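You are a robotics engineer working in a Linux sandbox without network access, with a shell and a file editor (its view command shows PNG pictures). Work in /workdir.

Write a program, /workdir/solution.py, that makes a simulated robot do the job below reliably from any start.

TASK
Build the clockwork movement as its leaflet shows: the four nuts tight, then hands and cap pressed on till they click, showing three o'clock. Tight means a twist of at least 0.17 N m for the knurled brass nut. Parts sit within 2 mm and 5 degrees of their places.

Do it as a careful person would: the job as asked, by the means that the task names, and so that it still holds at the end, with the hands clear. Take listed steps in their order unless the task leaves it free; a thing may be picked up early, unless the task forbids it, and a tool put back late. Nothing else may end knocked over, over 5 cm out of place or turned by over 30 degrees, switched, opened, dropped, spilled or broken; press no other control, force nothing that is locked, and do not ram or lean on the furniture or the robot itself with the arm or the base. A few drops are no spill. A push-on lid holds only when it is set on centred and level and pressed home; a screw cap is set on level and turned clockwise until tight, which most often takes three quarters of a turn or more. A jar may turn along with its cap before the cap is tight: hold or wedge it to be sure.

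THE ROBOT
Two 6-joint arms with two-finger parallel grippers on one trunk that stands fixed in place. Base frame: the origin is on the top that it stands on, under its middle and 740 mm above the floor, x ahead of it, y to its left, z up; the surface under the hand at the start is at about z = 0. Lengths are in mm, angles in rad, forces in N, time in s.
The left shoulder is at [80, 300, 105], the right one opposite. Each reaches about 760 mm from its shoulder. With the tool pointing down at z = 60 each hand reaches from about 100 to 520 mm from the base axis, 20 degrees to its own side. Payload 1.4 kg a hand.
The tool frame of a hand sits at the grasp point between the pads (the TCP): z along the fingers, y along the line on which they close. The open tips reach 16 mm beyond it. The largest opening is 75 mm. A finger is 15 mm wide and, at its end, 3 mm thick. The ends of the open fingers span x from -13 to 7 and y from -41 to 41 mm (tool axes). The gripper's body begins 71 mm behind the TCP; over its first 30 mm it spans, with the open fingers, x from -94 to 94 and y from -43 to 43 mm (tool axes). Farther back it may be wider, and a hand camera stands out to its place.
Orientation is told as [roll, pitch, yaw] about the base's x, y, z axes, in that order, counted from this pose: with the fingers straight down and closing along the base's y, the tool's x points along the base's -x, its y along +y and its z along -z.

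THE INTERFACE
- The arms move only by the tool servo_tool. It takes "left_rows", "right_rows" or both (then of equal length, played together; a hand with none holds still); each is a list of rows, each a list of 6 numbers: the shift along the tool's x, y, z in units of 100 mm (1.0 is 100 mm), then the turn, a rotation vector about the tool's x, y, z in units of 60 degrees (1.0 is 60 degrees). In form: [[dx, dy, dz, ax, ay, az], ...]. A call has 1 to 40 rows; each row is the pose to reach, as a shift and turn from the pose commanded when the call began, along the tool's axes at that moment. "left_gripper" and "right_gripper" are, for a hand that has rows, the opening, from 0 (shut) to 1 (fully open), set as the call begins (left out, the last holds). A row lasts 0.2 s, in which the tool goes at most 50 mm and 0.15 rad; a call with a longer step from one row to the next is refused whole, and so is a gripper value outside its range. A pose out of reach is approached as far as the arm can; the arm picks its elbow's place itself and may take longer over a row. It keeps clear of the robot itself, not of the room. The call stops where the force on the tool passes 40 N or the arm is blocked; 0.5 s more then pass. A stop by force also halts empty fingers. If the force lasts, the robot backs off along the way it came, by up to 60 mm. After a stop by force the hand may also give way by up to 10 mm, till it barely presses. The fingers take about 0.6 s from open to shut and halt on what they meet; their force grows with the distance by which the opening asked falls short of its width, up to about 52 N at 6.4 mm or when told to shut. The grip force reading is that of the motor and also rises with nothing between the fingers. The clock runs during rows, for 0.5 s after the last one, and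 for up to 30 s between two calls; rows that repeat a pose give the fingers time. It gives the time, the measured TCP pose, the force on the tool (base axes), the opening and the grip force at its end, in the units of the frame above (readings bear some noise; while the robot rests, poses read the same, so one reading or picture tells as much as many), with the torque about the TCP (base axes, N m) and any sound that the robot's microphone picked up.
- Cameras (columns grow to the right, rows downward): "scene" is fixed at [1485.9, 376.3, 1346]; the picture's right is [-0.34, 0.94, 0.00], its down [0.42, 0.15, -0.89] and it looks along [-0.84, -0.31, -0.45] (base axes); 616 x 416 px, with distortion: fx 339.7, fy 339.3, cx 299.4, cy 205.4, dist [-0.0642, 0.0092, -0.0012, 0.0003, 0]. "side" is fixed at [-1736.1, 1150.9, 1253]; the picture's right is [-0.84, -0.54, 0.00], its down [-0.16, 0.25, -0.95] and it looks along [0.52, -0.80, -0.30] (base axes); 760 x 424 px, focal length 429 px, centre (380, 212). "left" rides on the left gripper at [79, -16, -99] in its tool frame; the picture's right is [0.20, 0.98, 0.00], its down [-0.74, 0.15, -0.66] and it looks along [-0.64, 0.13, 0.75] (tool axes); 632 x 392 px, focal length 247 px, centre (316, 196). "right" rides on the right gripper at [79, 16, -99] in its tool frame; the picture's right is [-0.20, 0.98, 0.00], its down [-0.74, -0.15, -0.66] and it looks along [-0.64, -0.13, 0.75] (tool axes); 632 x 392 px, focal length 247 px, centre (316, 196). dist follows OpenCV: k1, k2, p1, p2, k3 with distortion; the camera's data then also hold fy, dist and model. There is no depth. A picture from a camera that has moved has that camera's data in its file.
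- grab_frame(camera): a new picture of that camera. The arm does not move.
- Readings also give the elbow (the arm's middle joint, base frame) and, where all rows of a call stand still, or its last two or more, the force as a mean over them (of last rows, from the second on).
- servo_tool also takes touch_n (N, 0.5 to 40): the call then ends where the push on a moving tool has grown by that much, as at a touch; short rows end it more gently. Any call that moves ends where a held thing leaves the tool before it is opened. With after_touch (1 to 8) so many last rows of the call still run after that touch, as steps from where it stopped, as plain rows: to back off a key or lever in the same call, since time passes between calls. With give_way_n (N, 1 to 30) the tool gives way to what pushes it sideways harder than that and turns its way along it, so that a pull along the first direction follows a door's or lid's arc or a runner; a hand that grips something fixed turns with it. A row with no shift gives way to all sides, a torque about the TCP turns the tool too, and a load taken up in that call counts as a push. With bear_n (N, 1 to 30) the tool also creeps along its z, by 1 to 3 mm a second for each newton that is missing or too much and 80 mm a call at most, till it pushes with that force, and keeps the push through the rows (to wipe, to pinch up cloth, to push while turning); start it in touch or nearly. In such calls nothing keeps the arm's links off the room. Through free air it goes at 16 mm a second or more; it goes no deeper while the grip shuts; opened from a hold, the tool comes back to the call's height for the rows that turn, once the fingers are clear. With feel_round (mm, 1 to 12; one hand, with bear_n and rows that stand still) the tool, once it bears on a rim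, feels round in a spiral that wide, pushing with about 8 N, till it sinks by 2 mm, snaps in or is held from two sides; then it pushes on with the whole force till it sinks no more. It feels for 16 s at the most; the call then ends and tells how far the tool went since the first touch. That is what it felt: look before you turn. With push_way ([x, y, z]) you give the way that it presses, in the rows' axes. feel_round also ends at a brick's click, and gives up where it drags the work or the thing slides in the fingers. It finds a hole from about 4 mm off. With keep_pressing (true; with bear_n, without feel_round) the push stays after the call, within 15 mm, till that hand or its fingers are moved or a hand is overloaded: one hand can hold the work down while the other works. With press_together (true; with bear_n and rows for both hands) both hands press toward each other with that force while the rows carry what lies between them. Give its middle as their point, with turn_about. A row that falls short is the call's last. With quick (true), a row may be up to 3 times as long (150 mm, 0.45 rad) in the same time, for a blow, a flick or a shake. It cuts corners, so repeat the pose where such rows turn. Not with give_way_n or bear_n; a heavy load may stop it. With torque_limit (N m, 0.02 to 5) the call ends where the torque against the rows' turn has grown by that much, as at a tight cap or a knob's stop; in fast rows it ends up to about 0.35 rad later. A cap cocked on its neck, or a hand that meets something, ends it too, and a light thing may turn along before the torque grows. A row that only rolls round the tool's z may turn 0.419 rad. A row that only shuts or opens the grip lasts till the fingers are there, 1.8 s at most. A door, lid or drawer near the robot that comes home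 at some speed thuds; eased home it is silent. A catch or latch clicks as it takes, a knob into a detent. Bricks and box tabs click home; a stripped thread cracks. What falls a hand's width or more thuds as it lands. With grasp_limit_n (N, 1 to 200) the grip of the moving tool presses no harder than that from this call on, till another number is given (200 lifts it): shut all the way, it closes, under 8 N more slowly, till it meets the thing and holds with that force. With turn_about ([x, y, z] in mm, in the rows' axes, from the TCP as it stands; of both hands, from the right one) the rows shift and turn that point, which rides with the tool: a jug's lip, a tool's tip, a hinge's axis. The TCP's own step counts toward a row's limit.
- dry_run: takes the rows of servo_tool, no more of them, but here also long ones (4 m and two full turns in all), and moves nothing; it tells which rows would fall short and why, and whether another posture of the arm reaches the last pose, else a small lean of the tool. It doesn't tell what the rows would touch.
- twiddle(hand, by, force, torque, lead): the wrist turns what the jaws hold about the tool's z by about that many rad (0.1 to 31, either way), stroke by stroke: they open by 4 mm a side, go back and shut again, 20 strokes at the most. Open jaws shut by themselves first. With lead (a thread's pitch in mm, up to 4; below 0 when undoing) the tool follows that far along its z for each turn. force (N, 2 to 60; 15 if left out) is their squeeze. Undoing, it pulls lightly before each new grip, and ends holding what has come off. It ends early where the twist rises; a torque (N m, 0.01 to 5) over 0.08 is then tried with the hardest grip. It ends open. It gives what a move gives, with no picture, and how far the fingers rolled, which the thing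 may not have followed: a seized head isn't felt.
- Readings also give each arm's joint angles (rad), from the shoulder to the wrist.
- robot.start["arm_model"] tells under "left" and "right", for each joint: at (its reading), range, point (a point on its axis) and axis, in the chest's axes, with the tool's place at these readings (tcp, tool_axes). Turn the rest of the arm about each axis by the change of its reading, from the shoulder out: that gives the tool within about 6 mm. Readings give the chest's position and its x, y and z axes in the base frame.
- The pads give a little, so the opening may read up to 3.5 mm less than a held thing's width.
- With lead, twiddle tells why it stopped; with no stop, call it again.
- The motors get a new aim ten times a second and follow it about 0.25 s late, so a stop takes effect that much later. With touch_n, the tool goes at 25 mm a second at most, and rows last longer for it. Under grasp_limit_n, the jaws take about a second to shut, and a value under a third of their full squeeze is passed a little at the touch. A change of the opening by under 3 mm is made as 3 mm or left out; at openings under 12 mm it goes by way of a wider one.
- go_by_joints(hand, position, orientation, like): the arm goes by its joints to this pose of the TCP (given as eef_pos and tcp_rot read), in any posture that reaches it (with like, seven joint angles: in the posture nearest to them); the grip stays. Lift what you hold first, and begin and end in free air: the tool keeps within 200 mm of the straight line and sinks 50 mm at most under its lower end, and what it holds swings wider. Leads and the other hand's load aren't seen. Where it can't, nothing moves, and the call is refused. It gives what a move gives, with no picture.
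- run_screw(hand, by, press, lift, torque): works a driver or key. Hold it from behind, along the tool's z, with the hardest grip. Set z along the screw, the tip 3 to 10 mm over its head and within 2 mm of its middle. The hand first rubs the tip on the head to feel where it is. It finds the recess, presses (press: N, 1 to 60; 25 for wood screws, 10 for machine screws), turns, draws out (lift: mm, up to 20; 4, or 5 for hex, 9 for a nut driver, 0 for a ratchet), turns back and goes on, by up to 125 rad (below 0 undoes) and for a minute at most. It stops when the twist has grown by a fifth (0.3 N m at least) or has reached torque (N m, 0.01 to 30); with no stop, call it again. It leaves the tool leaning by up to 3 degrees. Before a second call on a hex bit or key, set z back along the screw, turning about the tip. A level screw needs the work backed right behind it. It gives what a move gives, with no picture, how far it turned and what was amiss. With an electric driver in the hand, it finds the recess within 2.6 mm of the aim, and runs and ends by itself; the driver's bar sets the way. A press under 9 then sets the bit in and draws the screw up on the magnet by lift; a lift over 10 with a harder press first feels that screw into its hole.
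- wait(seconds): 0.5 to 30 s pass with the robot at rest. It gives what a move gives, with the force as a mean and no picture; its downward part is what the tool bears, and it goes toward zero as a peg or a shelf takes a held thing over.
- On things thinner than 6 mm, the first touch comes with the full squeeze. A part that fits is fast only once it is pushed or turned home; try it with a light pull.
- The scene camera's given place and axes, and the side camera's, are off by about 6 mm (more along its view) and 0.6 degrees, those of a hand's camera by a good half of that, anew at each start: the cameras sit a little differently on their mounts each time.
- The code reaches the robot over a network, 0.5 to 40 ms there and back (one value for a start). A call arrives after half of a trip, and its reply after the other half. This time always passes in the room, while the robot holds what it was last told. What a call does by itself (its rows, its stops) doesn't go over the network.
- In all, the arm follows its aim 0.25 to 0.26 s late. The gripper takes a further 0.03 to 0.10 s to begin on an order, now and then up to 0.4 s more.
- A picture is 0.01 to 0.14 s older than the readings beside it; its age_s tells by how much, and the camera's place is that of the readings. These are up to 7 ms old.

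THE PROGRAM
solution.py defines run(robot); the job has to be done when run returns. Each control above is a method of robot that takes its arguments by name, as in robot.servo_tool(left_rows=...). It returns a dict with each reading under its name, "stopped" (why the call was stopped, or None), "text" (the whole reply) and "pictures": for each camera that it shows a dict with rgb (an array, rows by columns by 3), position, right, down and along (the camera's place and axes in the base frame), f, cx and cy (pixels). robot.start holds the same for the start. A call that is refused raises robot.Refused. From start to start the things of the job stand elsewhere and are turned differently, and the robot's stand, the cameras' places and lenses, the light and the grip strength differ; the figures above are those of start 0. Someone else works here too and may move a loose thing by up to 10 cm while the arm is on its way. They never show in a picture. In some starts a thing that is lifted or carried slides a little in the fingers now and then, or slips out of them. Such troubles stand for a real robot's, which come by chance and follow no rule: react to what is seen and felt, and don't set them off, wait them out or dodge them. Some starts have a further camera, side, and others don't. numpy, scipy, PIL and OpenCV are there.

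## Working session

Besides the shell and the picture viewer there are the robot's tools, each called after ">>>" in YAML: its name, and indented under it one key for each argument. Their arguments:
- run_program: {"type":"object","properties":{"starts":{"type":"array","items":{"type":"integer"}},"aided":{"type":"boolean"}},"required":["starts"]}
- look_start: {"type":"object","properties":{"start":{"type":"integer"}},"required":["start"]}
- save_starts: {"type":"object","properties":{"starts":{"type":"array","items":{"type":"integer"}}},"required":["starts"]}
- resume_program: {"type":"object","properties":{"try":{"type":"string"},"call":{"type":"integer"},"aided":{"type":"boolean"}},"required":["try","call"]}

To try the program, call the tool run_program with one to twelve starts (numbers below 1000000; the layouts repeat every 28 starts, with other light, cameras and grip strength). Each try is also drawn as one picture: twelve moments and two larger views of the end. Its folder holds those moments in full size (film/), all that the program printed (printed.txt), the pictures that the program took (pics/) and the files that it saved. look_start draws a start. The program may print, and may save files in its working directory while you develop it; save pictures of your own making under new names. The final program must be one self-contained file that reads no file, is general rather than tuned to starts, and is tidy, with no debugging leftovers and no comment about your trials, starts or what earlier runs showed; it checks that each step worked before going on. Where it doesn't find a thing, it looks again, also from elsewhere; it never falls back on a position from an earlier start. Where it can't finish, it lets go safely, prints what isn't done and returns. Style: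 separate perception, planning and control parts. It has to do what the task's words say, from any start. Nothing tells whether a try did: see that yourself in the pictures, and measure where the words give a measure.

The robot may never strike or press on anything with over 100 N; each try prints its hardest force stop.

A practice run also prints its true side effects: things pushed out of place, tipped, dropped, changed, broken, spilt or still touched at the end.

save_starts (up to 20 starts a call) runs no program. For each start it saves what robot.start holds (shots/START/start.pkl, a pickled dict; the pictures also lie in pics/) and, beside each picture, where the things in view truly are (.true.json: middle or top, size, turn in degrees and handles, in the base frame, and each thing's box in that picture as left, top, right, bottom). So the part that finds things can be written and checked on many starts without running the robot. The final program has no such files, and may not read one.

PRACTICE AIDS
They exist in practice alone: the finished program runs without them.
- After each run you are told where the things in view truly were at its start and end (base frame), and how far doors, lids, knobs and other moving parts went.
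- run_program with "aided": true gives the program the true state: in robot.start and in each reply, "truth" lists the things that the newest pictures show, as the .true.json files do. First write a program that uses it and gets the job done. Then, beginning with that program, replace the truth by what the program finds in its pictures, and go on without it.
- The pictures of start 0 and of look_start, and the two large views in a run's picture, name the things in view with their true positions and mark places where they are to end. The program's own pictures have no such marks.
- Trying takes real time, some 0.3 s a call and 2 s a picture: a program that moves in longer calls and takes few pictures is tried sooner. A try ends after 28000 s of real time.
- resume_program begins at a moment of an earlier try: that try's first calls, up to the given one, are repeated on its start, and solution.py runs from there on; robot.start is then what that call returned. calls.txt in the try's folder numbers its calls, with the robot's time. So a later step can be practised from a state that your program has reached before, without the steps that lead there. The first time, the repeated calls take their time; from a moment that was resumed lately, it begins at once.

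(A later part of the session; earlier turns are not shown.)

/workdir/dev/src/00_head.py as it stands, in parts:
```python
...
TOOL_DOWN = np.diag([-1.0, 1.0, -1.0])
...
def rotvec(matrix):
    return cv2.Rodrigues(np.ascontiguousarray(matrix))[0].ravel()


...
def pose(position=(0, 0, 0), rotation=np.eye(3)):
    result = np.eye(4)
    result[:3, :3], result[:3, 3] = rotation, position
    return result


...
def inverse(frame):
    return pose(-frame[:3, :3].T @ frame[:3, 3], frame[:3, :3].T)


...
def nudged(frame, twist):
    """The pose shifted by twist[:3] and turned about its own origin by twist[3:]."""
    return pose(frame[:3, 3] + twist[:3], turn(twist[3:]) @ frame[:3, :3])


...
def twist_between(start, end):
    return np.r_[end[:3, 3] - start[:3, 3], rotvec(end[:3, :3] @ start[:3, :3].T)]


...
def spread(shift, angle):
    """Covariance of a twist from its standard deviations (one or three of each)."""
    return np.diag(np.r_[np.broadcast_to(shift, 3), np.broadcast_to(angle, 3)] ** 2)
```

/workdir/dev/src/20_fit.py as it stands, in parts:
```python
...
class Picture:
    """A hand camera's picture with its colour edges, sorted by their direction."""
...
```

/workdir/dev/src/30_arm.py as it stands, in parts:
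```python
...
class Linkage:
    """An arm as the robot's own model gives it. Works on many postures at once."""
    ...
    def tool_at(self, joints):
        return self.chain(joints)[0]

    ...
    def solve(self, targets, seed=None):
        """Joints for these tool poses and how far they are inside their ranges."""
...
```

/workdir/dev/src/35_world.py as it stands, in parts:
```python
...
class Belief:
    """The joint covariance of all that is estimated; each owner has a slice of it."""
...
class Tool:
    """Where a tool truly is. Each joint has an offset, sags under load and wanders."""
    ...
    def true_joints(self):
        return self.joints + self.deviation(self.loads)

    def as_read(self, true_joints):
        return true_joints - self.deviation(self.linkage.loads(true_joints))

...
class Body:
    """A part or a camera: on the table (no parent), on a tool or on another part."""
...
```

View /tmp/a.png

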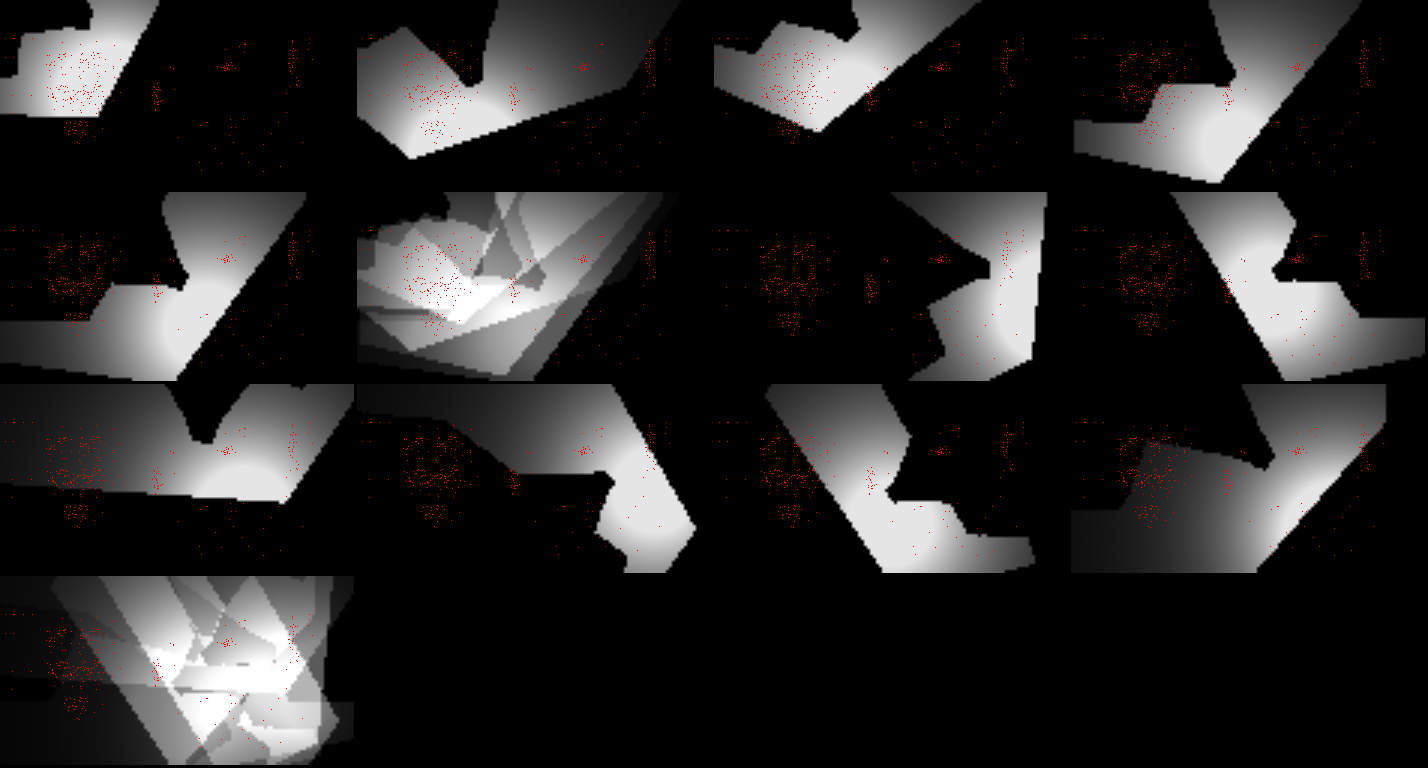

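```bash
cd /workdir/dev; cat > src/50_hand.py <<'E'
# =============================================================================
# Control: one arm with its gripper and camera
# =============================================================================

@dataclass
class Shot:
    hand: "Hand"
    picture: Picture
    joints: np.ndarray
    opening: float


class Hand:
    """Moves a tool to true poses. Its aims are kept as joints, in the readings' terms."""

    SLACK = np.array([2.0, 4.0, 4.5, 1.5, 1.5, 2.5]) * 1e-3   # friction's dead band

    def __init__(self, robot, side, belief):
        self.robot, self.side = robot, side
        self.linkage = Linkage(robot.start, side)
        self.tool = Tool(belief, self.linkage)
        self.read(robot.start)
        self.aim = self.tool.joints.copy()
        self.slack = np.zeros(6)
        self.held = None
        data = robot.start["pictures"][side]
        camera = pose(data["position"], Rotation.from_matrix(
            np.c_[data["right"], data["down"], data["along"]]).as_matrix())
        mount = inverse(self.linkage.tool_at(self.tool.joints)) @ camera
        self.camera = Body(belief, None, mount, spread(3.2, 0.004), self.tool)

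    def reading(self, name):
        return np.array(self.reply[f"{self.side}_{name}"])

    def read(self, reply):
        self.reply = reply
        rotation = Rotation.from_euler("xyz", self.reading("tcp_rot")).as_matrix() @ TOOL_DOWN
        seed = self.reading("joint angles")[Linkage.TURNING]
        self.tool.follow(self.linkage.solve(pose(self.reading("eef_pos"), rotation), seed)[0])
        self.opening = float(self.reading("width"))

    def shoot(self):
        data = self.robot.grab_frame(camera=self.side)["pictures"][self.side]
        return Shot(self, Picture(data), self.tool.joints, self.opening)

    def play(self, aims, opening=None, **options):
        """Sends rows of aims. Tells whether they ran to their end."""
        if opening is not None:
            options[f"{self.side}_gripper"] = float(np.clip(opening / FULL_OPENING, 0, 1))
        for first in range(0, len(aims), 40):
            batch = np.array(aims[first:first + 40])
            steps = inverse(self.linkage.tool_at(self.aim)) @ self.linkage.tool_at(batch)
            rows = [np.r_[step[:3, 3] / 100, rotvec(step[:3, :3]) * 3 / np.pi].tolist()
                    for step in steps]
            before = self.aim - self.tool.joints
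            self.read(self.robot.servo_tool(**{f"{self.side}_rows": rows}, **options))
            if self.reply["stopped"] or any("out of reach" in key for key in self.reply):
                self.forget_aim()
                return False
            self.aim = batch[-1]
            self.slack = np.clip(self.slack + self.aim - self.tool.joints - before,
                                 -self.SLACK, self.SLACK)
        return True

    def forget_aim(self):
        self.aim, self.slack = self.tool.joints.copy(), np.zeros(6)

    def aims_for(self, postures):
        """Aims that bring the joints through these true postures in spite of friction."""
        last, slack, aims = self.tool.joints, self.slack, []
        bias = self.aim - last - slack
        for posture in postures:
            wanted = self.tool.as_read(posture)
            share = np.clip((wanted - last) / 1.2e-3, -1, 1)
            slack = slack + np.abs(share) ** 2 * (np.sign(share) * self.SLACK - slack)
            kept = np.exp(-np.abs(wanted - self.tool.joints).max() / 0.3)
            aims.append(wanted + slack + kept * bias)
            last = wanted
        return aims

    def follow(self, postures, speed=30.0, **options):
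        """Goes through true postures, easing in and out; speed is in mm a row."""
        corners = np.array([self.tool.true_joints(), *postures])
        fine = np.concatenate([np.linspace(a, b, 12, endpoint=False)
                               for a, b in zip(corners, corners[1:])] + [corners[-1:]])
        tools = self.linkage.tool_at(fine)
        shifts = np.linalg.norm(np.diff(tools[:, :3, 3], axis=0), axis=1)
        turns = np.linalg.norm(np.diff(tools[:, :3, :3], axis=0), axis=(1, 2)) / np.sqrt(2)
        way = np.r_[0, np.cumsum(np.maximum(shifts / speed, turns / min(0.11, speed / 150)))]
        count = int(np.ceil(1.2 * way[-1])) + 1
        share = np.arange(1, count + 1) / count
        marks = (share - 0.2 * np.sin(2 * np.pi * share) / (2 * np.pi)) * way[-1]
        aims = self.aims_for(np.transpose([np.interp(marks, way, joint) for joint in fine.T]))
        return self.play(aims + aims[-1:], **options)

    def line_to(self, target, speed=12.0, **options):
        """Moves the tool straight to a true pose."""
        start = self.tool.frame
        twist = twist_between(start, target)
        count = 1 + int(max(np.linalg.norm(twist[:3]) / 15, np.linalg.norm(twist[3:]) / 0.1))
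        poses = [nudged(start, twist * k / count) for k in range(1, count + 1)]
        return self.follow(self.linkage.solve(poses, self.tool.true_joints())[0], speed, **options)

    def grip(self, opening, rows=3, **options):
        return self.play([self.aim] * rows, opening, **options)
E
python - <<'E'
s=open('/workdir/dev/src/00_head.py').read()
print(s[-300:])
E
cat > hook.py <<'E'

# ---------------------------------------------------------------- development harness
import pickle, time, sys
np.set_printoptions(precision=2, suppress=True, linewidth=220)
class Spy:
    def __init__(s, robot):
        s._r = robot; s.start = robot.start; s.Refused = robot.Refused; s.n = globals().get('CALL0', 0); s.log = []
    def __getattr__(s, name):
        f = getattr(s._r, name)
        def call(**kw):
            r = f(**kw); s.n += 1
            s.log.append((s.n, name, kw, {k: v for k, v in r.items() if k != 'pictures'}))
            return r
        return call
E
cat > mk.sh <<'E'
#!/bin/bash
# usage: mk.sh [extra files]  -> builds solution.py
cd /workdir/dev; python - "$@" <<'P'
import sys,glob
parts=[open(f).read().strip('\n') for f in sorted(glob.glob('src/*.py'))+sys.argv[1:]]
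open('/workdir/solution.py','w').write('\n\n\n'.join(parts)+'\n')
P
E
chmod +x mk.sh
cat > x_survey.py <<'E'
SV={'left':[(0,0.3,1.35,1.3,1.57,0),(0.35,-0.35,1.9,1.4,1.45,0.2),(0.8,0.1,1.5,1.3,1.45,1.55),(0.5,-0.3,1.85,1.2,1.3,1.25),(0.15,0.2,1.35,1.4,1.2,0.65),(-0.15,-0.05,1.75,1.05,1.2,0.75),(0.0,-0.35,1.9,1.4,1.5,0)],
'right':[(0,0.3,1.35,1.3,1.57,0),(0.05,-0.3,1.85,1.35,1.6,0),(0.2,-0.4,1.95,1.3,1.6,-1.45),(0.8,-0.4,2.0,1.3,1.9,-1.55),(0.9,-0.1,1.6,1.4,1.65,-0.15),(0.85,0.05,1.7,1.05,1.25,1.7),(0.5,0.3,1.4,1.35,1.15,1.35),(0.5,0.1,1.45,1.35,1.25,0.35)]}
def run(robot):
    robot=Spy(robot); B=Belief(); out=[]
    H={s:Hand(robot,s,B) for s in SV}
    for s,h in H.items():
        h.read(robot.log[-1][3]) if robot.log else None
        for k,q in enumerate(SV[s]):
            ok=h.follow([np.array(q)],opening=0 if k else 75); sh=h.shoot(); out.append((s,sh.picture.rgb,sh.joints,sh.opening))
            print(s,ok,(h.tool.true_joints()-q)*1000,(h.aim-h.tool.joints)*1000)
    st=dict(robot.start); st['pictures']={k:v for k,v in st['pictures'].items() if k in SV}
    pickle.dump((st,out),open('survey.pkl','wb'))
E
./mk.sh hook.py x_survey.py
```

```text
 frame[0, 0] + frame[1, 1])


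def tilt_of(frame):
    return np.arccos(np.clip(frame[2, 2], -1, 1))


def spread(shift, angle):
    """Covariance of a twist from its standard deviations (one or three of each)."""
    return np.diag(np.r_[np.broadcast_to(shift, 3), np.broadcast_to(angle, 3)] ** 2)
```

>>> run_program:
  starts: [0,1,6,8,12,15,19,20,23,24]
  aided: true

```text
start 0: the program crashed; ended at 16 s after 14 calls; force stops 0; side effects: none; picture: runs/008_start0/film.png
truly, at the start (base frame, mm): clock back plate middle [326.0, 107.0, 59.0], turned -92.0 degrees; great wheel middle [206.0, 297.0, 37.0], turned -84.0 degrees; minute wheel middle [298.0, 354.0, 37.0], turned -84.0 degrees; small wheel middle [307.0, 261.0, 37.0], turned -84.0 degrees; escape wheel middle [383.0, 361.0, 37.0], turned -84.0 degrees; blue steel anchor middle [392.0, 271.0, 37.0], turned -84.0 degrees; clock front plate middle [394.0, -245.0, 21.0], turned -98.0 degrees; clock dial middle [394.0, -79.0, 6.0], turned -78.0 degrees; plate rest middle [394.0, -245.0, 7.0], turned -98.0 degrees; peg board middle [291.0, 306.0, 15.0], turned -84.0 degrees; wick pin middle [411.0, 487.0, 66.0], turned -90.0 degrees; wick pin block middle [410.0, 510.0, 20.0], turned 0.0 degrees; wick pin middle [412.0, 535.0, 66.0], turned -90.0 degrees; wooden wick bridge middle [260.0, 490.0, 9.0], turned -4.0 degrees; clockwork leaflet middle [574.0, 95.0, 133.0], turned -90.0 degrees; candle mould foot middle [265.0, 635.0, 13.0], turned -90.0 degrees
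truly, at the end (base frame, mm): clock back plate middle [326.0, 107.0, 59.0], turned -92.0 degrees; great wheel middle [206.0, 297.0, 37.0], turned -84.0 degrees; minute wheel middle [298.0, 354.0, 37.0], turned -84.0 degrees; small wheel middle [307.0, 261.0, 37.0], turned -84.0 degrees; escape wheel middle [383.0, 361.0, 37.0], turned -84.0 degrees; blue steel anchor middle [392.0, 271.0, 37.0], turned -84.0 degrees; clock front plate middle [394.0, -245.0, 21.0], turned -98.0 degrees; clock dial middle [394.0, -79.0, 6.0], turned -78.0 degrees; plate rest middle [394.0, -245.0, 7.0], turned -98.0 degrees; peg board middle [291.0, 306.0, 15.0], turned -84.0 degrees; wooden wick bridge middle [260.0, 490.0, 9.0], turned -4.0 degrees; wick pin middle [411.0, 487.0, 66.0], turned -90.0 degrees; wick pin middle [412.0, 535.0, 66.0], turned -90.0 degrees; wick pin block middle [410.0, 510.0, 20.0], turned 0.0 degrees; candle mould foot middle [265.0, 635.0, 13.0], turned -90.0 degrees; clockwork leaflet middle [574.0, 95.0, 133.0], turned -90.0 degrees
left True [ 0.52  1.75  1.94  4.18 -1.51 -1.43] [-2.52 -5.77  2.56 -5.66  3.01 -1.07]
left True [  4.12   8.03 -10.04   3.23   4.32   4.34] [ -2.18 -12.2   14.54  -2.15  -5.65  -1.84]
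left True [-3.16  0.42 -1.23  4.19  0.46 -6.88] [ 5.15  3.47 -3.15 -5.65 -1.98  9.36]
left True [  3.76  13.96 -14.06   9.71   3.9    2.16] [ -4.93 -18.04  18.91 -12.29  -6.3   -2.84]
left True [-5.54 -4.23  4.56 -7.15  1.02 -1.32] [ 3.15  6.31 -7.11  7.37 -3.15 -1.25]
left True [ -4.     9.95 -10.94  15.28  -2.25  -6.35] [  2.31 -13.3   14.73 -15.25   2.21   8.75]
left True [ 3.89  0.39  1.76 -1.21 -2.84  3.72] [-1.79 -5.17  3.6   1.63  4.44 -5.71]
Traceback (most recent call last):
  File "solution.py", line 964, in run
    h.read(robot.log[-1][3]) if robot.log else None
    ~~~~~~^^^^^^^^^^^^^^^^^^
  File "solution.py", line 872, in read
    rotation = Rotation.from_euler("xyz", self.reading("tcp_rot")).as_matrix() @ TOOL_DOWN
                                          ~~~~~~~~~~~~^^^^^^^^^^^
  File "solution.py", line 868, in reading
    return np.array(self.reply[f"{self.side}_{name}"])
                    ~~~~~~~~~~^^^^^^^^^^^^^^^^^^^^^^^
KeyError: 'right_tcp_rot'

start 1: the program crashed; ended at 16 s after 14 calls; force stops 0; side effects: none; picture: runs/008_start1/film.png
truly, at the start (base frame, mm): clock back plate middle [269.0, 108.0, 59.0], turned -86.0 degrees; great wheel middle [204.0, 340.0, 37.0], turned -92.0 degrees; minute wheel middle [303.0, 384.0, 37.0], turned -92.0 degrees; small wheel middle [300.0, 290.0, 37.0], turned -92.0 degrees; escape wheel middle [389.0, 379.0, 37.0], turned -92.0 degrees; blue steel anchor middle [385.0, 289.0, 37.0], turned -92.0 degrees; clock front plate middle [367.0, -256.0, 21.0], turned -104.0 degrees; clock dial middle [375.0, -74.0, 6.0], turned -91.0 degrees; plate rest middle [367.0, -256.0, 7.0], turned -104.0 degrees; peg board middle [289.0, 337.0, 15.0], turned -92.0 degrees; wick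 pin middle [411.0, 487.0, 66.0], turned -90.0 degrees; wick pin block middle [410.0, 510.0, 20.0], turned 0.0 degrees; wick pin middle [412.0, 535.0, 66.0], turned -90.0 degrees; wooden wick bridge middle [260.0, 490.0, 9.0], turned -4.0 degrees; clockwork leaflet middle [574.0, 95.0, 133.0], turned -90.0 degrees; candle mould foot middle [265.0, 635.0, 13.0], turned -90.0 degrees
truly, at the end (base frame, mm): clock back plate middle [269.0, 108.0, 59.0], turned -86.0 degrees; great wheel middle [204.0, 340.0, 37.0], turned -92.0 degrees; minute wheel middle [303.0, 384.0, 37.0], turned -92.0 degrees; small wheel middle [300.0, 290.0, 37.0], turned -92.0 degrees; escape wheel middle [389.0, 379.0, 37.0], turned -92.0 degrees; blue steel anchor middle [385.0, 289.0, 37.0], turned -92.0 degrees; clock front plate middle [367.0, -256.0, 21.0], turned -104.0 degrees; clock dial middle [375.0, -74.0, 6.0], turned -91.0 degrees; plate rest middle [367.0, -256.0, 7.0], turned -104.0 degrees; peg board middle [289.0, 337.0, 15.0], turned -92.0 degrees; wooden wick bridge middle [260.0, 490.0, 9.0], turned -4.0 degrees; wick pin middle [411.0, 487.0, 66.0], turned -90.0 degrees; wick pin middle [412.0, 535.0, 66.0], turned -90.0 degrees; wick pin block middle [410.0, 510.0, 20.0], turned 0.0 degrees; candle mould foot middle [265.0, 635.0, 13.0], turned -90.0 degrees; clockwork leaflet middle [574.0, 95.0, 133.0], turned -90.0 degrees
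left True [-0.88  4.07  2.46  2.45  0.2  -2.87] [-1.12 -8.07  2.04 -3.93  1.29  0.37]
left True [-4.17  1.62  0.04  0.02 -0.25 -3.87] [ 6.17 -6.08  4.47  1.26 -1.25  6.36]
left True [-0.71 -0.95  3.15  2.04 -0.85 -4.21] [ 2.76  4.88 -7.65 -3.47 -0.52  6.73]
left True [ 0.74 -2.73  2.19  5.2   3.68 -0.62] [-1.63 -1.06  1.46 -7.17 -5.18 -0.77]
left True [ 1.26  0.36 -3.05 -3.39  2.97 -0.01] [-3.21  3.74 -1.85  4.29 -4.96 -2.27]
left True [ 1.64  6.89 -4.82  7.61 -0.79 -5.32] [ -3.96 -10.65   8.53  -8.37  -1.58   7.87]
left True [-1.88  0.48 -0.86 -1.9  -2.63 -4.98] [ 3.72 -5.04  5.7   2.93  3.87  2.92]
Traceback (most recent call last):
  File "solution.py", line 964, in run
    h.read(robot.log[-1][3]) if robot.log else None
    ~~~~~~^^^^^^^^^^^^^^^^^^
  File "solution.py", line 872, in read
    rotation = Rotation.from_euler("xyz", self.reading("tcp_rot")).as_matrix() @ TOOL_DOWN
                                          ~~~~~~~~~~~~^^^^^^^^^^^
  File "solution.py", line 868, in reading
    return np.array(self.reply[f"{self.side}_{name}"])
                    ~~~~~~~~~~^^^^^^^^^^^^^^^^^^^^^^^
KeyError: 'right_tcp_rot'

start 6: the program crashed; ended at 16 s after 14 calls; force stops 0; side effects: none; picture: runs/008_start6/film.png
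truly, at the start (base frame, mm): clock back plate middle [309.0, 106.0, 59.0], turned -84.0 degrees; great wheel middle [213.0, 342.0, 37.0], turned -86.0 degrees; minute wheel middle [306.0, 395.0, 37.0], turned -86.0 degrees; small wheel middle [312.0, 301.0, 37.0], turned -86.0 degrees; escape wheel middle [392.0, 399.0, 37.0], turned -86.0 degrees; blue steel anchor middle [397.0, 309.0, 37.0], turned -86.0 degrees; clock front plate middle [430.0, -269.0, 21.0], turned -84.0 degrees; clock dial middle [386.0, -75.0, 6.0], turned -80.0 degrees; plate rest middle [430.0, -269.0, 7.0], turned -84.0 degrees; peg board middle [297.0, 348.0, 15.0], turned -86.0 degrees; wick pin middle [411.0, 487.0, 66.0], turned -90.0 degrees; wick pin block middle [410.0, 510.0, 20.0], turned 0.0 degrees; wick pin middle [412.0, 535.0, 66.0], turned -90.0 degrees; wooden wick bridge middle [260.0, 490.0, 9.0], turned -4.0 degrees; clockwork leaflet middle [574.0, 95.0, 133.0], turned -90.0 degrees; candle mould foot middle [265.0, 635.0, 13.0], turned -90.0 degrees
truly, at the end (base frame, mm): clock back plate middle [309.0, 106.0, 59.0], turned -84.0 degrees; great wheel middle [213.0, 342.0, 37.0], turned -86.0 degrees; minute wheel middle [306.0, 395.0, 37.0], turned -86.0 degrees; small wheel middle [312.0, 301.0, 37.0], turned -86.0 degrees; escape wheel middle [392.0, 399.0, 37.0], turned -86.0 degrees; blue steel anchor middle [397.0, 309.0, 37.0], turned -86.0 degrees; clock front plate middle [430.0, -269.0, 21.0], turned -84.0 degrees; clock dial middle [386.0, -75.0, 6.0], turned -80.0 degrees; plate rest middle [430.0, -269.0, 7.0], turned -84.0 degrees; peg board middle [297.0, 348.0, 15.0], turned -86.0 degrees; wooden wick bridge middle [260.0, 490.0, 9.0], turned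 -4.0 degrees; wick pin middle [411.0, 487.0, 66.0], turned -90.0 degrees; wick pin middle [412.0, 535.0, 66.0], turned -90.0 degrees; wick pin block middle [410.0, 510.0, 20.0], turned 0.0 degrees; candle mould foot middle [265.0, 635.0, 13.0], turned -90.0 degrees; clockwork leaflet middle [574.0, 95.0, 133.0], turned -90.0 degrees
left True [-1.89 -1.76  6.35  3.26 -3.49 -1.85] [-0.11 -2.27 -1.85 -4.74  5.01 -0.66]
left True [ 5.51 -2.31  2.42 -1.92  8.96  3.47] [ -3.51  -1.7    2.09   3.14 -10.09  -0.97]
left True [-4.25  0.22 -8.73  5.95 -1.56 -5.72] [ 6.23  3.76  4.23 -7.3  -0.01  8.19]
left True [ 9.82 -0.22  0.53 -0.52  7.93  9.25] [-10.7   -3.78   3.98  -2.38  -9.85 -10.25]
left True [-1.95 -2.75  2.74 -0.78 -0.68 -1.5 ] [-1.19  6.71 -7.23  1.87 -1.89 -2.04]
left True [-5.29 -0.35  1.78  4.58 -0.38 -5.41] [ 2.44 -2.95  2.   -5.94  0.99  6.69]
left True [-2.49 -0.61 -2.63  2.49 -4.62 -0.6 ] [ 4.53 -3.32  6.92 -1.27  6.12 -1.56]
Traceback (most recent call last):
  File "solution.py", line 964, in run
    h.read(robot.log[-1][3]) if robot.log else None
    ~~~~~~^^^^^^^^^^^^^^^^^^
  File "solution.py", line 872, in read
    rotation = Rotation.from_euler("xyz", self.reading("tcp_rot")).as_matrix() @ TOOL_DOWN
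                                          ~~~~~~~~~~~~^^^^^^^^^^^
  File "solution.py", line 868, in reading
    return np.array(self.reply[f"{self.side}_{name}"])
                    ~~~~~~~~~~^^^^^^^^^^^^^^^^^^^^^^^
KeyError: 'right_tcp_rot'

start 8: the program crashed; ended at 16 s after 14 calls; force stops 0; side effects: none; picture: runs/008_start8/film.png
truly, at the start (base frame, mm): clock back plate middle [331.0, 100.0, 59.0], turned -90.0 degrees; great wheel middle [238.0, 297.0, 37.0], turned -87.0 degrees; minute wheel middle [332.0, 350.0, 37.0], turned -87.0 degrees; small wheel middle [337.0, 256.0, 37.0], turned -87.0 degrees; escape wheel middle [418.0, 352.0, 37.0], turned -87.0 degrees; blue steel anchor middle [422.0, 262.0, 37.0], turned -87.0 degrees; clock front plate middle [336.0, -269.0, 21.0], turned -77.0 degrees; clock dial middle [396.0, -93.0, 6.0], turned -82.0 degrees; knurled brass nut middle [109.0, -14.0, 7.0], turned -77.0 degrees; knurled brass nut middle [183.0, -99.0, 7.0], turned -111.0 degrees; knurled brass nut middle [130.0, -138.0, 7.0], turned -72.0 degrees; knurled brass nut middle [179.0, -178.0, 7.0], turned -66.0 degrees; short hour hand middle [225.0, -105.0, 5.0], turned -84.0 degrees; long minute hand middle [238.0, -30.0, 4.0], turned -87.0 degrees; domed brass cap middle [196.0, 49.0, 6.0], turned -92.0 degrees; peg board middle [322.0, 302.0, 15.0], turned -87.0 degrees
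truly, at the end (base frame, mm): clock back plate middle [331.0, 100.0, 59.0], turned -90.0 degrees; great wheel middle [238.0, 297.0, 37.0], turned -87.0 degrees; minute wheel middle [332.0, 350.0, 37.0], turned -87.0 degrees; small wheel middle [337.0, 256.0, 37.0], turned -87.0 degrees; escape wheel middle [418.0, 352.0, 37.0], turned -87.0 degrees; blue steel anchor middle [422.0, 262.0, 37.0], turned -87.0 degrees; clock front plate middle [336.0, -269.0, 21.0], turned -77.0 degrees; clock dial middle [396.0, -93.0, 6.0], turned -82.0 degrees; knurled brass nut middle [109.0, -14.0, 7.0], turned -77.0 degrees; knurled brass nut middle [183.0, -99.0, 7.0], turned -111.0 degrees; knurled brass nut middle [130.0, -138.0, 7.0], turned -72.0 degrees; knurled brass nut middle [179.0, -178.0, 7.0], turned -66.0 degrees; short hour hand middle [225.0, -105.0, 5.0], turned -84.0 degrees; long minute hand middle [238.0, -30.0, 4.0], turned -87.0 degrees; domed brass cap middle [196.0, 49.0, 6.0], turned -92.0 degrees; plate rest middle [336.0, -269.0, 7.0], turned -77.0 degrees
left True [ 1.57  2.23  4.36  3.22  0.78 -0.44] [-3.57 -6.24  0.14 -4.71  0.71 -2.06]
left True [-3.13  8.74 -6.93  0.56  6.3  -0.95] [  4.95 -12.96  11.43   0.62  -7.84   3.46]
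left True [ 2.14  1.81 -2.23  0.85 -0.3   2.18] [-0.1   2.08 -2.18 -2.23 -1.24  0.31]
left True [ 4.6   2.17  2.42 -2.64  2.93  6.68] [-6.1  -6.66  2.7   1.01 -5.15 -8.95]
left True [ -0.34  -6.46  10.43 -13.98   2.97   5.03] [ -2.2   10.06 -14.6   15.63  -4.94  -8.41]
left True [ 0.58  1.18  6.02  3.31 -1.64 -6.05] [-3.7  -3.54 -4.28 -0.96 -0.76  6.78]
left True [-2.09  3.76 -0.64 -6.86 -7.5  -0.24] [ 3.75 -7.7   4.42  8.52  8.87 -1.92]
Traceback (most recent call last):
  File "solution.py", line 964, in run
    h.read(robot.log[-1][3]) if robot.log else None
    ~~~~~~^^^^^^^^^^^^^^^^^^
  File "solution.py", line 872, in read
    rotation = Rotation.from_euler("xyz", self.reading("tcp_rot")).as_matrix() @ TOOL_DOWN
                                          ~~~~~~~~~~~~^^^^^^^^^^^
  File "solution.py", line 868, in reading
    return np.array(self.reply[f"{self.side}_{name}"])
                    ~~~~~~~~~~^^^^^^^^^^^^^^^^^^^^^^^
KeyError: 'right_tcp_rot'

start 12: the program crashed; ended at 17 s after 14 calls; force stops 0; side effects: none; picture: runs/008_start12/film.png
truly, at the start (base frame, mm): clock back plate middle [378.0, 61.0, 59.0], turned -92.0 degrees; great wheel middle [217.0, 302.0, 37.0], turned -102.0 degrees; minute wheel middle [322.0, 329.0, 37.0], turned -102.0 degrees; small wheel middle [303.0, 237.0, 37.0], turned -102.0 degrees; escape wheel middle [406.0, 310.0, 37.0], turned -102.0 degrees; blue steel anchor middle [387.0, 221.0, 37.0], turned -102.0 degrees; clock front plate middle [448.0, -302.0, 21.0], turned -91.0 degrees; clock dial middle [439.0, -116.0, 6.0], turned -85.0 degrees; plate rest middle [448.0, -302.0, 7.0], turned -91.0 degrees; peg board middle [301.0, 285.0, 15.0], turned -102.0 degrees; wick pin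 middle [461.0, 437.0, 66.0], turned -90.0 degrees; wooden wick bridge middle [310.0, 440.0, 9.0], turned -4.0 degrees; wick pin block middle [460.0, 460.0, 20.0], turned 0.0 degrees; wick pin middle [462.0, 485.0, 66.0], turned -90.0 degrees; candle mould foot middle [315.0, 585.0, 13.0], turned -90.0 degrees; clockwork leaflet middle [624.0, 45.0, 133.0], turned -90.0 degrees
truly, at the end (base frame, mm): clock back plate middle [378.0, 61.0, 59.0], turned -92.0 degrees; great wheel middle [217.0, 302.0, 37.0], turned -102.0 degrees; minute wheel middle [322.0, 329.0, 37.0], turned -102.0 degrees; small wheel middle [303.0, 237.0, 37.0], turned -102.0 degrees; escape wheel middle [406.0, 310.0, 37.0], turned -102.0 degrees; blue steel anchor middle [387.0, 221.0, 37.0], turned -102.0 degrees; clock front plate middle [448.0, -302.0, 21.0], turned -91.0 degrees; clock dial middle [439.0, -116.0, 6.0], turned -85.0 degrees; plate rest middle [448.0, -302.0, 7.0], turned -91.0 degrees; peg board middle [301.0, 285.0, 15.0], turned -102.0 degrees; wooden wick bridge middle [310.0, 440.0, 9.0], turned -4.0 degrees; wick pin middle [461.0, 437.0, 66.0], turned -90.0 degrees; wick pin middle [462.0, 485.0, 66.0], turned -90.0 degrees; wick pin block middle [460.0, 460.0, 20.0], turned 0.0 degrees; candle mould foot middle [315.0, 585.0, 13.0], turned -90.0 degrees; clockwork leaflet middle [624.0, 45.0, 133.0], turned -90.0 degrees
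left True [ 0.75  1.98  5.96  1.87 -2.36 -1.2 ] [-2.75 -6.   -1.46 -3.37  3.88 -1.3 ]
left True [-5.   -4.25  3.02 -2.92 -0.56 -6.79] [ 6.91 -0.    1.49  4.32 -0.68  9.29]
left True [ 1.96  5.37 -8.61  3.97 -1.81  0.34] [ 0.09 -1.38  4.12 -5.32  0.36  2.22]
left True [ 7.34 -1.93  0.07 -0.94  4.56  5.06] [-8.8  -2.61  4.44 -1.41 -5.87 -6.35]
left True [-2.55 -0.81  4.37 -7.23  1.39 -2.64] [-0.35  4.53 -8.86  8.48 -3.47 -0.39]
left True [-2.14 -4.59  6.57  2.36 -2.89 -1.97] [-0.49  0.69 -3.23 -1.94  2.16  3.67]
left True [-7.37 -1.36  2.03 -6.16 -9.18 -3.42] [ 9.17 -2.6   2.12  7.76 10.8   1.01]
Traceback (most recent call last):
  File "solution.py", line 964, in run
    h.read(robot.log[-1][3]) if robot.log else None
    ~~~~~~^^^^^^^^^^^^^^^^^^
  File "solution.py", line 872, in read
    rotation = Rotation.from_euler("xyz", self.reading("tcp_rot")).as_matrix() @ TOOL_DOWN
                                          ~~~~~~~~~~~~^^^^^^^^^^^
  File "solution.py", line 868, in reading
    return np.array(self.reply[f"{self.side}_{name}"])
                    ~~~~~~~~~~^^^^^^^^^^^^^^^^^^^^^^^
KeyError: 'right_tcp_rot'

start 15: the program crashed; ended at 16 s after 14 calls; force stops 0; side effects: none; picture: runs/008_start15/film.png
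truly, at the start (base frame, mm): clock back plate middle [332.0, 114.0, 59.0], turned -92.0 degrees; great wheel middle [269.0, 309.0, 37.0], turned -89.0 degrees; minute wheel middle [365.0, 358.0, 37.0], turned -89.0 degrees; small wheel middle [367.0, 264.0, 37.0], turned -89.0 degrees; escape wheel middle [451.0, 357.0, 37.0], turned -89.0 degrees; blue steel anchor middle [452.0, 267.0, 37.0], turned -89.0 degrees; clock front plate middle [456.0, -257.0, 21.0], turned -87.0 degrees; clock dial middle [431.0, -77.0, 6.0], turned -82.0 degrees; knurled brass nut middle [244.0, -91.0, 7.0], turned -126.0 degrees; peg board middle [354.0, 310.0, 15.0], turned -89.0 degrees; plate rest middle [456.0, -257.0, 7.0], turned -87.0 degrees; wick pin middle [461.0, 487.0, 66.0], turned -90.0 degrees; wooden wick bridge middle [310.0, 490.0, 9.0], turned -4.0 degrees; wick pin block middle [460.0, 510.0, 20.0], turned 0.0 degrees; wick pin middle [462.0, 535.0, 66.0], turned -90.0 degrees; clockwork leaflet middle [624.0, 95.0, 133.0], turned -90.0 degrees
truly, at the end (base frame, mm): clock back plate middle [332.0, 114.0, 59.0], turned -92.0 degrees; great wheel middle [269.0, 309.0, 37.0], turned -89.0 degrees; minute wheel middle [365.0, 358.0, 37.0], turned -89.0 degrees; small wheel middle [367.0, 264.0, 37.0], turned -89.0 degrees; escape wheel middle [451.0, 357.0, 37.0], turned -89.0 degrees; blue steel anchor middle [452.0, 267.0, 37.0], turned -89.0 degrees; clock front plate middle [456.0, -257.0, 21.0], turned -87.0 degrees; clock dial middle [431.0, -77.0, 6.0], turned -82.0 degrees; knurled brass nut middle [244.0, -91.0, 7.0], turned -126.0 degrees; long minute hand middle [264.0, -30.0, 4.0], turned -92.0 degrees; plate rest middle [456.0, -257.0, 7.0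], turned -87.0 degrees; peg board middle [354.0, 310.0, 15.0], turned -89.0 degrees; wooden wick bridge middle [310.0, 490.0, 9.0], turned -4.0 degrees; wick pin middle [461.0, 487.0, 66.0], turned -90.0 degrees; wick pin middle [462.0, 535.0, 66.0], turned -90.0 degrees; wick pin block middle [460.0, 510.0, 20.0], turned 0.0 degrees
left True [ 2.44 11.22 -4.67  5.46  0.09  6.37] [ -4.44 -15.19   9.16  -6.98   1.43  -8.88]
left True [-5.12  6.89 -2.2  -1.67  5.48 -4.83] [  6.85 -12.1    7.23   2.6   -7.03   6.63]
left True [-3.29 -3.1   5.9  -3.08 -1.8  -6.97] [  5.35   6.94 -10.34   1.71   0.27   9.49]
left True [ 3.55 -0.44 -1.57  8.3   3.72  4.66] [-4.25 -2.79  4.5  -9.45 -5.54 -5.3 ]
left True [ 3.63 -4.27  3.47 -5.91  4.53  3.39] [-5.93  8.4  -7.96  6.53 -6.57 -6.28]
left True [ 0.79  3.87 -1.43  6.11  0.51 -2.11] [-3.84 -6.69  5.01 -6.24 -3.34  3.59]
left True [-0.96 -3.58 -2.19  0.12 -1.34  0.93] [ 2.64 -0.66  6.74  1.12  2.46 -3.35]
Traceback (most recent call last):
  File "solution.py", line 964, in run
    h.read(robot.log[-1][3]) if robot.log else None
    ~~~~~~^^^^^^^^^^^^^^^^^^
  File "solution.py", line 872, in read
    rotation = Rotation.from_euler("xyz", self.reading("tcp_rot")).as_matrix() @ TOOL_DOWN
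                                          ~~~~~~~~~~~~^^^^^^^^^^^
  File "solution.py", line 868, in reading
    return np.array(self.reply[f"{self.side}_{name}"])
                    ~~~~~~~~~~^^^^^^^^^^^^^^^^^^^^^^^
KeyError: 'right_tcp_rot'

start 19: the program crashed; ended at 16 s after 14 calls; force stops 0; side effects: none; picture: runs/008_start19/film.png
truly, at the start (base frame, mm): clock back plate middle [326.0, 59.0, 59.0], turned -94.0 degrees; great wheel middle [261.0, 266.0, 37.0], turned -91.0 degrees; minute wheel middle [359.0, 312.0, 37.0], turned -91.0 degrees; small wheel middle [358.0, 218.0, 37.0], turned -91.0 degrees; escape wheel middle [445.0, 309.0, 37.0], turned -91.0 degrees; blue steel anchor middle [443.0, 219.0, 37.0], turned -91.0 degrees; clock front plate middle [405.0, -310.0, 21.0], turned -65.0 degrees; clock dial middle [444.0, -129.0, 6.0], turned -78.0 degrees; plate rest middle [405.0, -310.0, 7.0], turned -65.0 degrees; peg board middle [346.0, 265.0, 15.0], turned -91.0 degrees; wick pin middle [461.0, 437.0, 66.0], turned -90.0 degrees; wooden wick bridge middle [310.0, 440.0, 9.0], turned -4.0 degrees; wick pin block middle [460.0, 460.0, 20.0], turned 0.0 degrees; wick pin middle [462.0, 485.0, 66.0], turned -90.0 degrees; candle mould foot middle [315.0, 585.0, 13.0], turned -90.0 degrees; clockwork leaflet middle [624.0, 45.0, 133.0], turned -90.0 degrees
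truly, at the end (base frame, mm): clock back plate middle [326.0, 59.0, 59.0], turned -94.0 degrees; great wheel middle [261.0, 266.0, 37.0], turned -91.0 degrees; minute wheel middle [359.0, 312.0, 37.0], turned -91.0 degrees; small wheel middle [358.0, 218.0, 37.0], turned -91.0 degrees; escape wheel middle [445.0, 309.0, 37.0], turned -91.0 degrees; blue steel anchor middle [443.0, 219.0, 37.0], turned -91.0 degrees; clock front plate middle [405.0, -310.0, 21.0], turned -65.0 degrees; clock dial middle [444.0, -129.0, 6.0], turned -78.0 degrees; plate rest middle [405.0, -310.0, 7.0], turned -65.0 degrees; peg board middle [346.0, 265.0, 15.0], turned -91.0 degrees; wooden wick bridge middle [310.0, 440.0, 9.0], turned -4.0 degrees; wick pin middle [461.0, 437.0, 66.0], turned -90.0 degrees; wick pin middle [462.0, 485.0, 66.0], turned -90.0 degrees; wick pin block middle [460.0, 460.0, 20.0], turned 0.0 degrees; candle mould foot middle [315.0, 585.0, 13.0], turned -90.0 degrees; clockwork leaflet middle [624.0, 45.0, 133.0], turned -90.0 degrees
left True [ 4.14  5.8  -0.92 -1.8   2.    5.93] [-6.14 -9.79  5.43  0.38 -0.49 -8.43]
left True [-5.68 -1.01  0.19 -1.72 -1.52 -4.51] [ 7.2  -3.66  4.42  3.32  0.03  6.33]
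left True [ -4.37  -0.62   0.46   2.23  -0.84 -11.84] [ 6.43  4.53 -4.95 -3.63  0.34 14.36]
left True [  2.78   6.68 -16.33  14.37   2.39   3.39] [ -3.39 -10.52  20.7  -16.37  -3.88  -2.74]
left True [ -4.28  -8.62  14.22 -10.61   3.72  -6.31] [  2.09  11.69 -16.53  10.26  -5.57   3.75]
left True [-2.47  3.76 -6.21  8.61 -2.01 -7.4 ] [ 0.49 -5.63  7.38 -7.65 -0.6  10.23]
left True [ 5.81  0.15 -3.72  0.13 -3.4  10.39] [ -3.8   -4.3    8.46   0.97   4.8  -12.26]
Traceback (most recent call last):
  File "solution.py", line 964, in run
    h.read(robot.log[-1][3]) if robot.log else None
    ~~~~~~^^^^^^^^^^^^^^^^^^
  File "solution.py", line 872, in read
    rotation = Rotation.from_euler("xyz", self.reading("tcp_rot")).as_matrix() @ TOOL_DOWN
                                          ~~~~~~~~~~~~^^^^^^^^^^^
  File "solution.py", line 868, in reading
    return np.array(self.reply[f"{self.side}_{name}"])
                    ~~~~~~~~~~^^^^^^^^^^^^^^^^^^^^^^^
KeyError: 'right_tcp_rot'

start 20: the program crashed; ended at 16 s after 14 calls; force stops 0; side effects: none; picture: runs/008_start20/film.png
truly, at the start (base frame, mm): clock back plate middle [341.0, 105.0, 59.0], turned -85.0 degrees; great wheel middle [185.0, 318.0, 37.0], turned -81.0 degrees; minute wheel middle [273.0, 379.0, 37.0], turned -81.0 degrees; small wheel middle [288.0, 286.0, 37.0], turned -81.0 degrees; escape wheel middle [359.0, 390.0, 37.0], turned -81.0 degrees; blue steel anchor middle [372.0, 301.0, 37.0], turned -81.0 degrees; clock front plate middle [397.0, -259.0, 21.0], turned -102.0 degrees; clock dial middle [384.0, -82.0, 6.0], turned -74.0 degrees; plate rest middle [397.0, -259.0, 7.0], turned -102.0 degrees; peg board middle [269.0, 331.0, 15.0], turned -81.0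 degrees; wick pin middle [411.0, 487.0, 66.0], turned -90.0 degrees; wick pin block middle [410.0, 510.0, 20.0], turned 0.0 degrees; wick pin middle [412.0, 535.0, 66.0], turned -90.0 degrees; wooden wick bridge middle [260.0, 490.0, 9.0], turned -4.0 degrees; clockwork leaflet middle [574.0, 95.0, 133.0], turned -90.0 degrees; candle mould foot middle [265.0, 635.0, 13.0], turned -90.0 degrees
truly, at the end (base frame, mm): clock back plate middle [341.0, 105.0, 59.0], turned -85.0 degrees; great wheel middle [185.0, 318.0, 37.0], turned -81.0 degrees; minute wheel middle [273.0, 379.0, 37.0], turned -81.0 degrees; small wheel middle [288.0, 286.0, 37.0], turned -81.0 degrees; escape wheel middle [359.0, 390.0, 37.0], turned -81.0 degrees; blue steel anchor middle [372.0, 301.0, 37.0], turned -81.0 degrees; clock front plate middle [397.0, -259.0, 21.0], turned -102.0 degrees; clock dial middle [384.0, -82.0, 6.0], turned -74.0 degrees; plate rest middle [397.0, -259.0, 7.0], turned -102.0 degrees; peg board middle [269.0, 331.0, 15.0], turned -81.0 degrees; wooden wick bridge middle [260.0, 490.0, 9.0], turned -4.0 degrees; wick pin middle [411.0, 487.0, 66.0], turned -90.0 degrees; wick pin middle [412.0, 535.0, 66.0], turned -90.0 degrees; wick pin block middle [410.0, 510.0, 20.0], turned 0.0 degrees; candle mould foot middle [265.0, 635.0, 13.0], turned -90.0 degrees; clockwork leaflet middle [574.0, 95.0, 133.0], turned -90.0 degrees
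left True [-0.7   0.17  3.85  1.87 -1.29 -0.81] [-1.3  -4.2   0.65 -3.32  2.8  -1.7 ]
left True [-7.11 -0.51  6.51 -7.69 -0.41 -8.95] [ 9.11 -3.51 -1.99  9.07 -0.96 11.45]
left True [ 1.94  0.17 -0.3   5.86 -1.74 -0.46] [ 0.14  3.81 -4.2  -7.21  0.3   3.04]
left True [ 3.59 -5.46  9.33 -3.25  6.17  7.37] [-5.03  1.38 -4.82  0.35 -7.55 -8.41]
left True [-4.37 -1.82  1.58 -1.88  0.31 -2.31] [ 1.97  5.77 -6.12  3.35 -2.59 -0.99]
left True [ 4.71 -2.34  6.48  0.84  2.24 -0.85] [-6.72 -1.21 -2.41 -1.79 -1.85  2.42]
left True [ 9.19 -0.09 -0.15 -3.27  0.7  10.75] [ -7.58  -3.76   4.53   4.86   0.57 -13.26]
Traceback (most recent call last):
  File "solution.py", line 964, in run
    h.read(robot.log[-1][3]) if robot.log else None
    ~~~~~~^^^^^^^^^^^^^^^^^^
  File "solution.py", line 872, in read
    rotation = Rotation.from_euler("xyz", self.reading("tcp_rot")).as_matrix() @ TOOL_DOWN
                                          ~~~~~~~~~~~~^^^^^^^^^^^
  File "solution.py", line 868, in reading
    return np.array(self.reply[f"{self.side}_{name}"])
                    ~~~~~~~~~~^^^^^^^^^^^^^^^^^^^^^^^
KeyError: 'right_tcp_rot'

start 23: the program crashed; ended at 17 s after 14 calls; force stops 0; side effects: none; picture: runs/008_start23/film.png
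truly, at the start (base frame, mm): clock back plate middle [384.0, 70.0, 59.0], turned -89.0 degrees; great wheel middle [201.0, 271.0, 37.0], turned -91.0 degrees; minute wheel middle [299.0, 316.0, 37.0], turned -91.0 degrees; small wheel middle [297.0, 222.0, 37.0], turned -91.0 degrees; escape wheel middle [385.0, 312.0, 37.0], turned -91.0 degrees; blue steel anchor middle [382.0, 222.0, 37.0], turned -91.0 degrees; clock front plate middle [432.0, -300.0, 21.0], turned -86.0 degrees; clock dial middle [444.0, -130.0, 6.0], turned -81.0 degrees; plate rest middle [432.0, -300.0, 7.0], turned -86.0 degrees; wick pin middle [461.0, 437.0, 66.0], turned -90.0 degrees; peg board middle [286.0, 269.0, 15.0], turned -91.0 degrees; wooden wick bridge middle [310.0, 440.0, 9.0], turned -4.0 degrees; wick pin block middle [460.0, 460.0, 20.0], turned 0.0 degrees; wick pin middle [462.0, 485.0, 66.0], turned -90.0 degrees; candle mould foot middle [315.0, 585.0, 13.0], turned -90.0 degrees; clockwork leaflet middle [624.0, 45.0, 133.0], turned -90.0 degrees
truly, at the end (base frame, mm): clock back plate middle [384.0, 70.0, 59.0], turned -89.0 degrees; great wheel middle [201.0, 271.0, 37.0], turned -91.0 degrees; minute wheel middle [299.0, 316.0, 37.0], turned -91.0 degrees; small wheel middle [297.0, 222.0, 37.0], turned -91.0 degrees; escape wheel middle [385.0, 312.0, 37.0], turned -91.0 degrees; blue steel anchor middle [382.0, 222.0, 37.0], turned -91.0 degrees; clock front plate middle [432.0, -300.0, 21.0], turned -86.0 degrees; clock dial middle [444.0, -130.0, 6.0], turned -81.0 degrees; domed brass cap middle [289.0, -48.0, 6.0], turned -116.0 degrees; plate rest middle [432.0, -300.0, 7.0], turned -86.0 degrees; peg board middle [286.0, 269.0, 15.0], turned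 -91.0 degrees; wooden wick bridge middle [310.0, 440.0, 9.0], turned -4.0 degrees; wick pin middle [461.0, 437.0, 66.0], turned -90.0 degrees; wick pin middle [462.0, 485.0, 66.0], turned -90.0 degrees; wick pin block middle [460.0, 460.0, 20.0], turned 0.0 degrees; candle mould foot middle [315.0, 585.0, 13.0], turned -90.0 degrees
left True [-2.38  4.37 -3.42 11.83 -1.32 -0.28] [  0.38  -8.39   7.91 -13.36   2.83  -2.22]
left True [-0.84  2.61 -4.27 -0.68  3.11 -0.64] [ 2.84 -7.11  9.17  0.92 -4.48  3.14]
left True [ 2.83  0.1  -1.62 -2.45 -0.89 -2.52] [-0.83  3.84 -2.81  1.11 -0.62  5.  ]
left True [-5.36 -0.7   5.42  2.78 -2.85 -4.48] [ 3.58 -3.35 -0.47 -4.37  0.83  2.63]
left True [-0.77 -2.95  2.92 -9.43  2.42  5.83] [-1.02  6.9  -7.17 10.74 -3.99 -8.01]
left True [-0.75  3.19 -7.24 16.43 -0.63 -5.59] [ -0.98  -6.42  11.02 -15.49  -1.51   6.61]
left True [-5.01  1.53 -1.61 -5.65 -8.6  -0.07] [ 7.09 -5.72  6.66  6.12  9.97 -2.1 ]
Traceback (most recent call last):
  File "solution.py", line 964, in run
    h.read(robot.log[-1][3]) if robot.log else None
    ~~~~~~^^^^^^^^^^^^^^^^^^
  File "solution.py", line 872, in read
    rotation = Rotation.from_euler("xyz", self.reading("tcp_rot")).as_matrix() @ TOOL_DOWN
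                                          ~~~~~~~~~~~~^^^^^^^^^^^
  File "solution.py", line 868, in reading
    return np.array(self.reply[f"{self.side}_{name}"])
                    ~~~~~~~~~~^^^^^^^^^^^^^^^^^^^^^^^
KeyError: 'right_tcp_rot'

start 24: the program crashed; ended at 16 s after 14 calls; force stops 0; side effects: none; picture: runs/008_start24/film.png
truly, at the start (base frame, mm): clock back plate middle [382.0, 61.0, 59.0], turned -88.0 degrees; great wheel middle [222.0, 250.0, 37.0], turned -91.0 degrees; minute wheel middle [320.0, 296.0, 37.0], turned -91.0 degrees; small wheel middle [318.0, 202.0, 37.0], turned -91.0 degrees; escape wheel middle [406.0, 292.0, 37.0], turned -91.0 degrees; blue steel anchor middle [404.0, 202.0, 37.0], turned -91.0 degrees; clock front plate middle [462.0, -302.0, 21.0], turned -106.0 degrees; clock dial middle [425.0, -128.0, 6.0], turned -89.0 degrees; knurled brass nut middle [315.0, -240.0, 7.0], turned -87.0 degrees; knurled brass nut middle [264.0, -240.0, 7.0], turned -67.0 degrees; plate rest middle [462.0, -302.0, 7.0], turned -106.0 degrees; peg board middle [307.0, 249.0, 15.0], turned -91.0 degrees; wick pin middle [461.0, 437.0, 66.0], turned -90.0 degrees; wooden wick bridge middle [310.0, 440.0, 9.0], turned -4.0 degrees; wick pin block middle [460.0, 460.0, 20.0], turned 0.0 degrees; wick pin middle [462.0, 485.0, 66.0], turned -90.0 degrees
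truly, at the end (base frame, mm): clock back plate middle [382.0, 61.0, 59.0], turned -88.0 degrees; great wheel middle [222.0, 250.0, 37.0], turned -91.0 degrees; minute wheel middle [320.0, 296.0, 37.0], turned -91.0 degrees; small wheel middle [318.0, 202.0, 37.0], turned -91.0 degrees; escape wheel middle [406.0, 292.0, 37.0], turned -91.0 degrees; blue steel anchor middle [404.0, 202.0, 37.0], turned -91.0 degrees; clock front plate middle [462.0, -302.0, 21.0], turned -106.0 degrees; clock dial middle [425.0, -128.0, 6.0], turned -89.0 degrees; knurled brass nut middle [315.0, -240.0, 7.0], turned -87.0 degrees; knurled brass nut middle [264.0, -240.0, 7.0], turned -67.0 degrees; plate rest middle [462.0, -302.0, 7.0], turned -106.0 degrees; peg board middle [307.0, 249.0, 15.0], turned -91.0 degrees; wooden wick bridge middle [310.0, 440.0, 9.0], turned -4.0 degrees; wick pin middle [461.0, 437.0, 66.0], turned -90.0 degrees; wick pin middle [462.0, 485.0, 66.0], turned -90.0 degrees; wick pin block middle [460.0, 460.0, 20.0], turned 0.0 degrees
left True [-4.01  3.21  8.23  0.47 -4.29 -5.94] [ 2.01 -7.22 -3.73 -1.98  5.7   3.44]
left True [-3.74 -1.09  1.64 -3.09  1.07 -1.61] [ 5.74 -3.28  2.87  4.64 -2.09  4.21]
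left True [ 0.27  0.27 -5.05  5.88 -2.52 -2.35] [ 1.77  3.67  0.55 -7.23  1.06  4.85]
left True [10.88 -0.11  2.86 -3.46  7.73  4.92] [-11.89  -3.98   1.65   0.57  -9.38  -6.82]
left True [-0.35 -5.61  4.35 -1.99  4.6   1.01] [-2.97  9.51 -8.84  3.5  -7.15 -4.1 ]
left True [-0.11 -1.13  1.11  4.58 -0.3  -3.06] [-3.23 -1.42  2.23 -5.49 -3.21  4.39]
left True [-4.32  0.12  0.5  -0.82 -3.03 -7.37] [ 5.91 -3.91  3.82  2.06  4.14  5.02]
Traceback (most recent call last):
  File "solution.py", line 964, in run
    h.read(robot.log[-1][3]) if robot.log else None
    ~~~~~~^^^^^^^^^^^^^^^^^^
  File "solution.py", line 872, in read
    rotation = Rotation.from_euler("xyz", self.reading("tcp_rot")).as_matrix() @ TOOL_DOWN
                                          ~~~~~~~~~~~~^^^^^^^^^^^
  File "solution.py", line 868, in reading
    return np.array(self.reply[f"{self.side}_{name}"])
                    ~~~~~~~~~~^^^^^^^^^^^^^^^^^^^^^^^
KeyError: 'right_tcp_rot'
```

```bash
ls /workdir/runs
```

```text
003_start4
004_start4
005_start4
006_start4
007_start4
008_start0
008_start1
008_start12
008_start15
008_start19
008_start20
008_start23
008_start24
008_start6
008_start8
```

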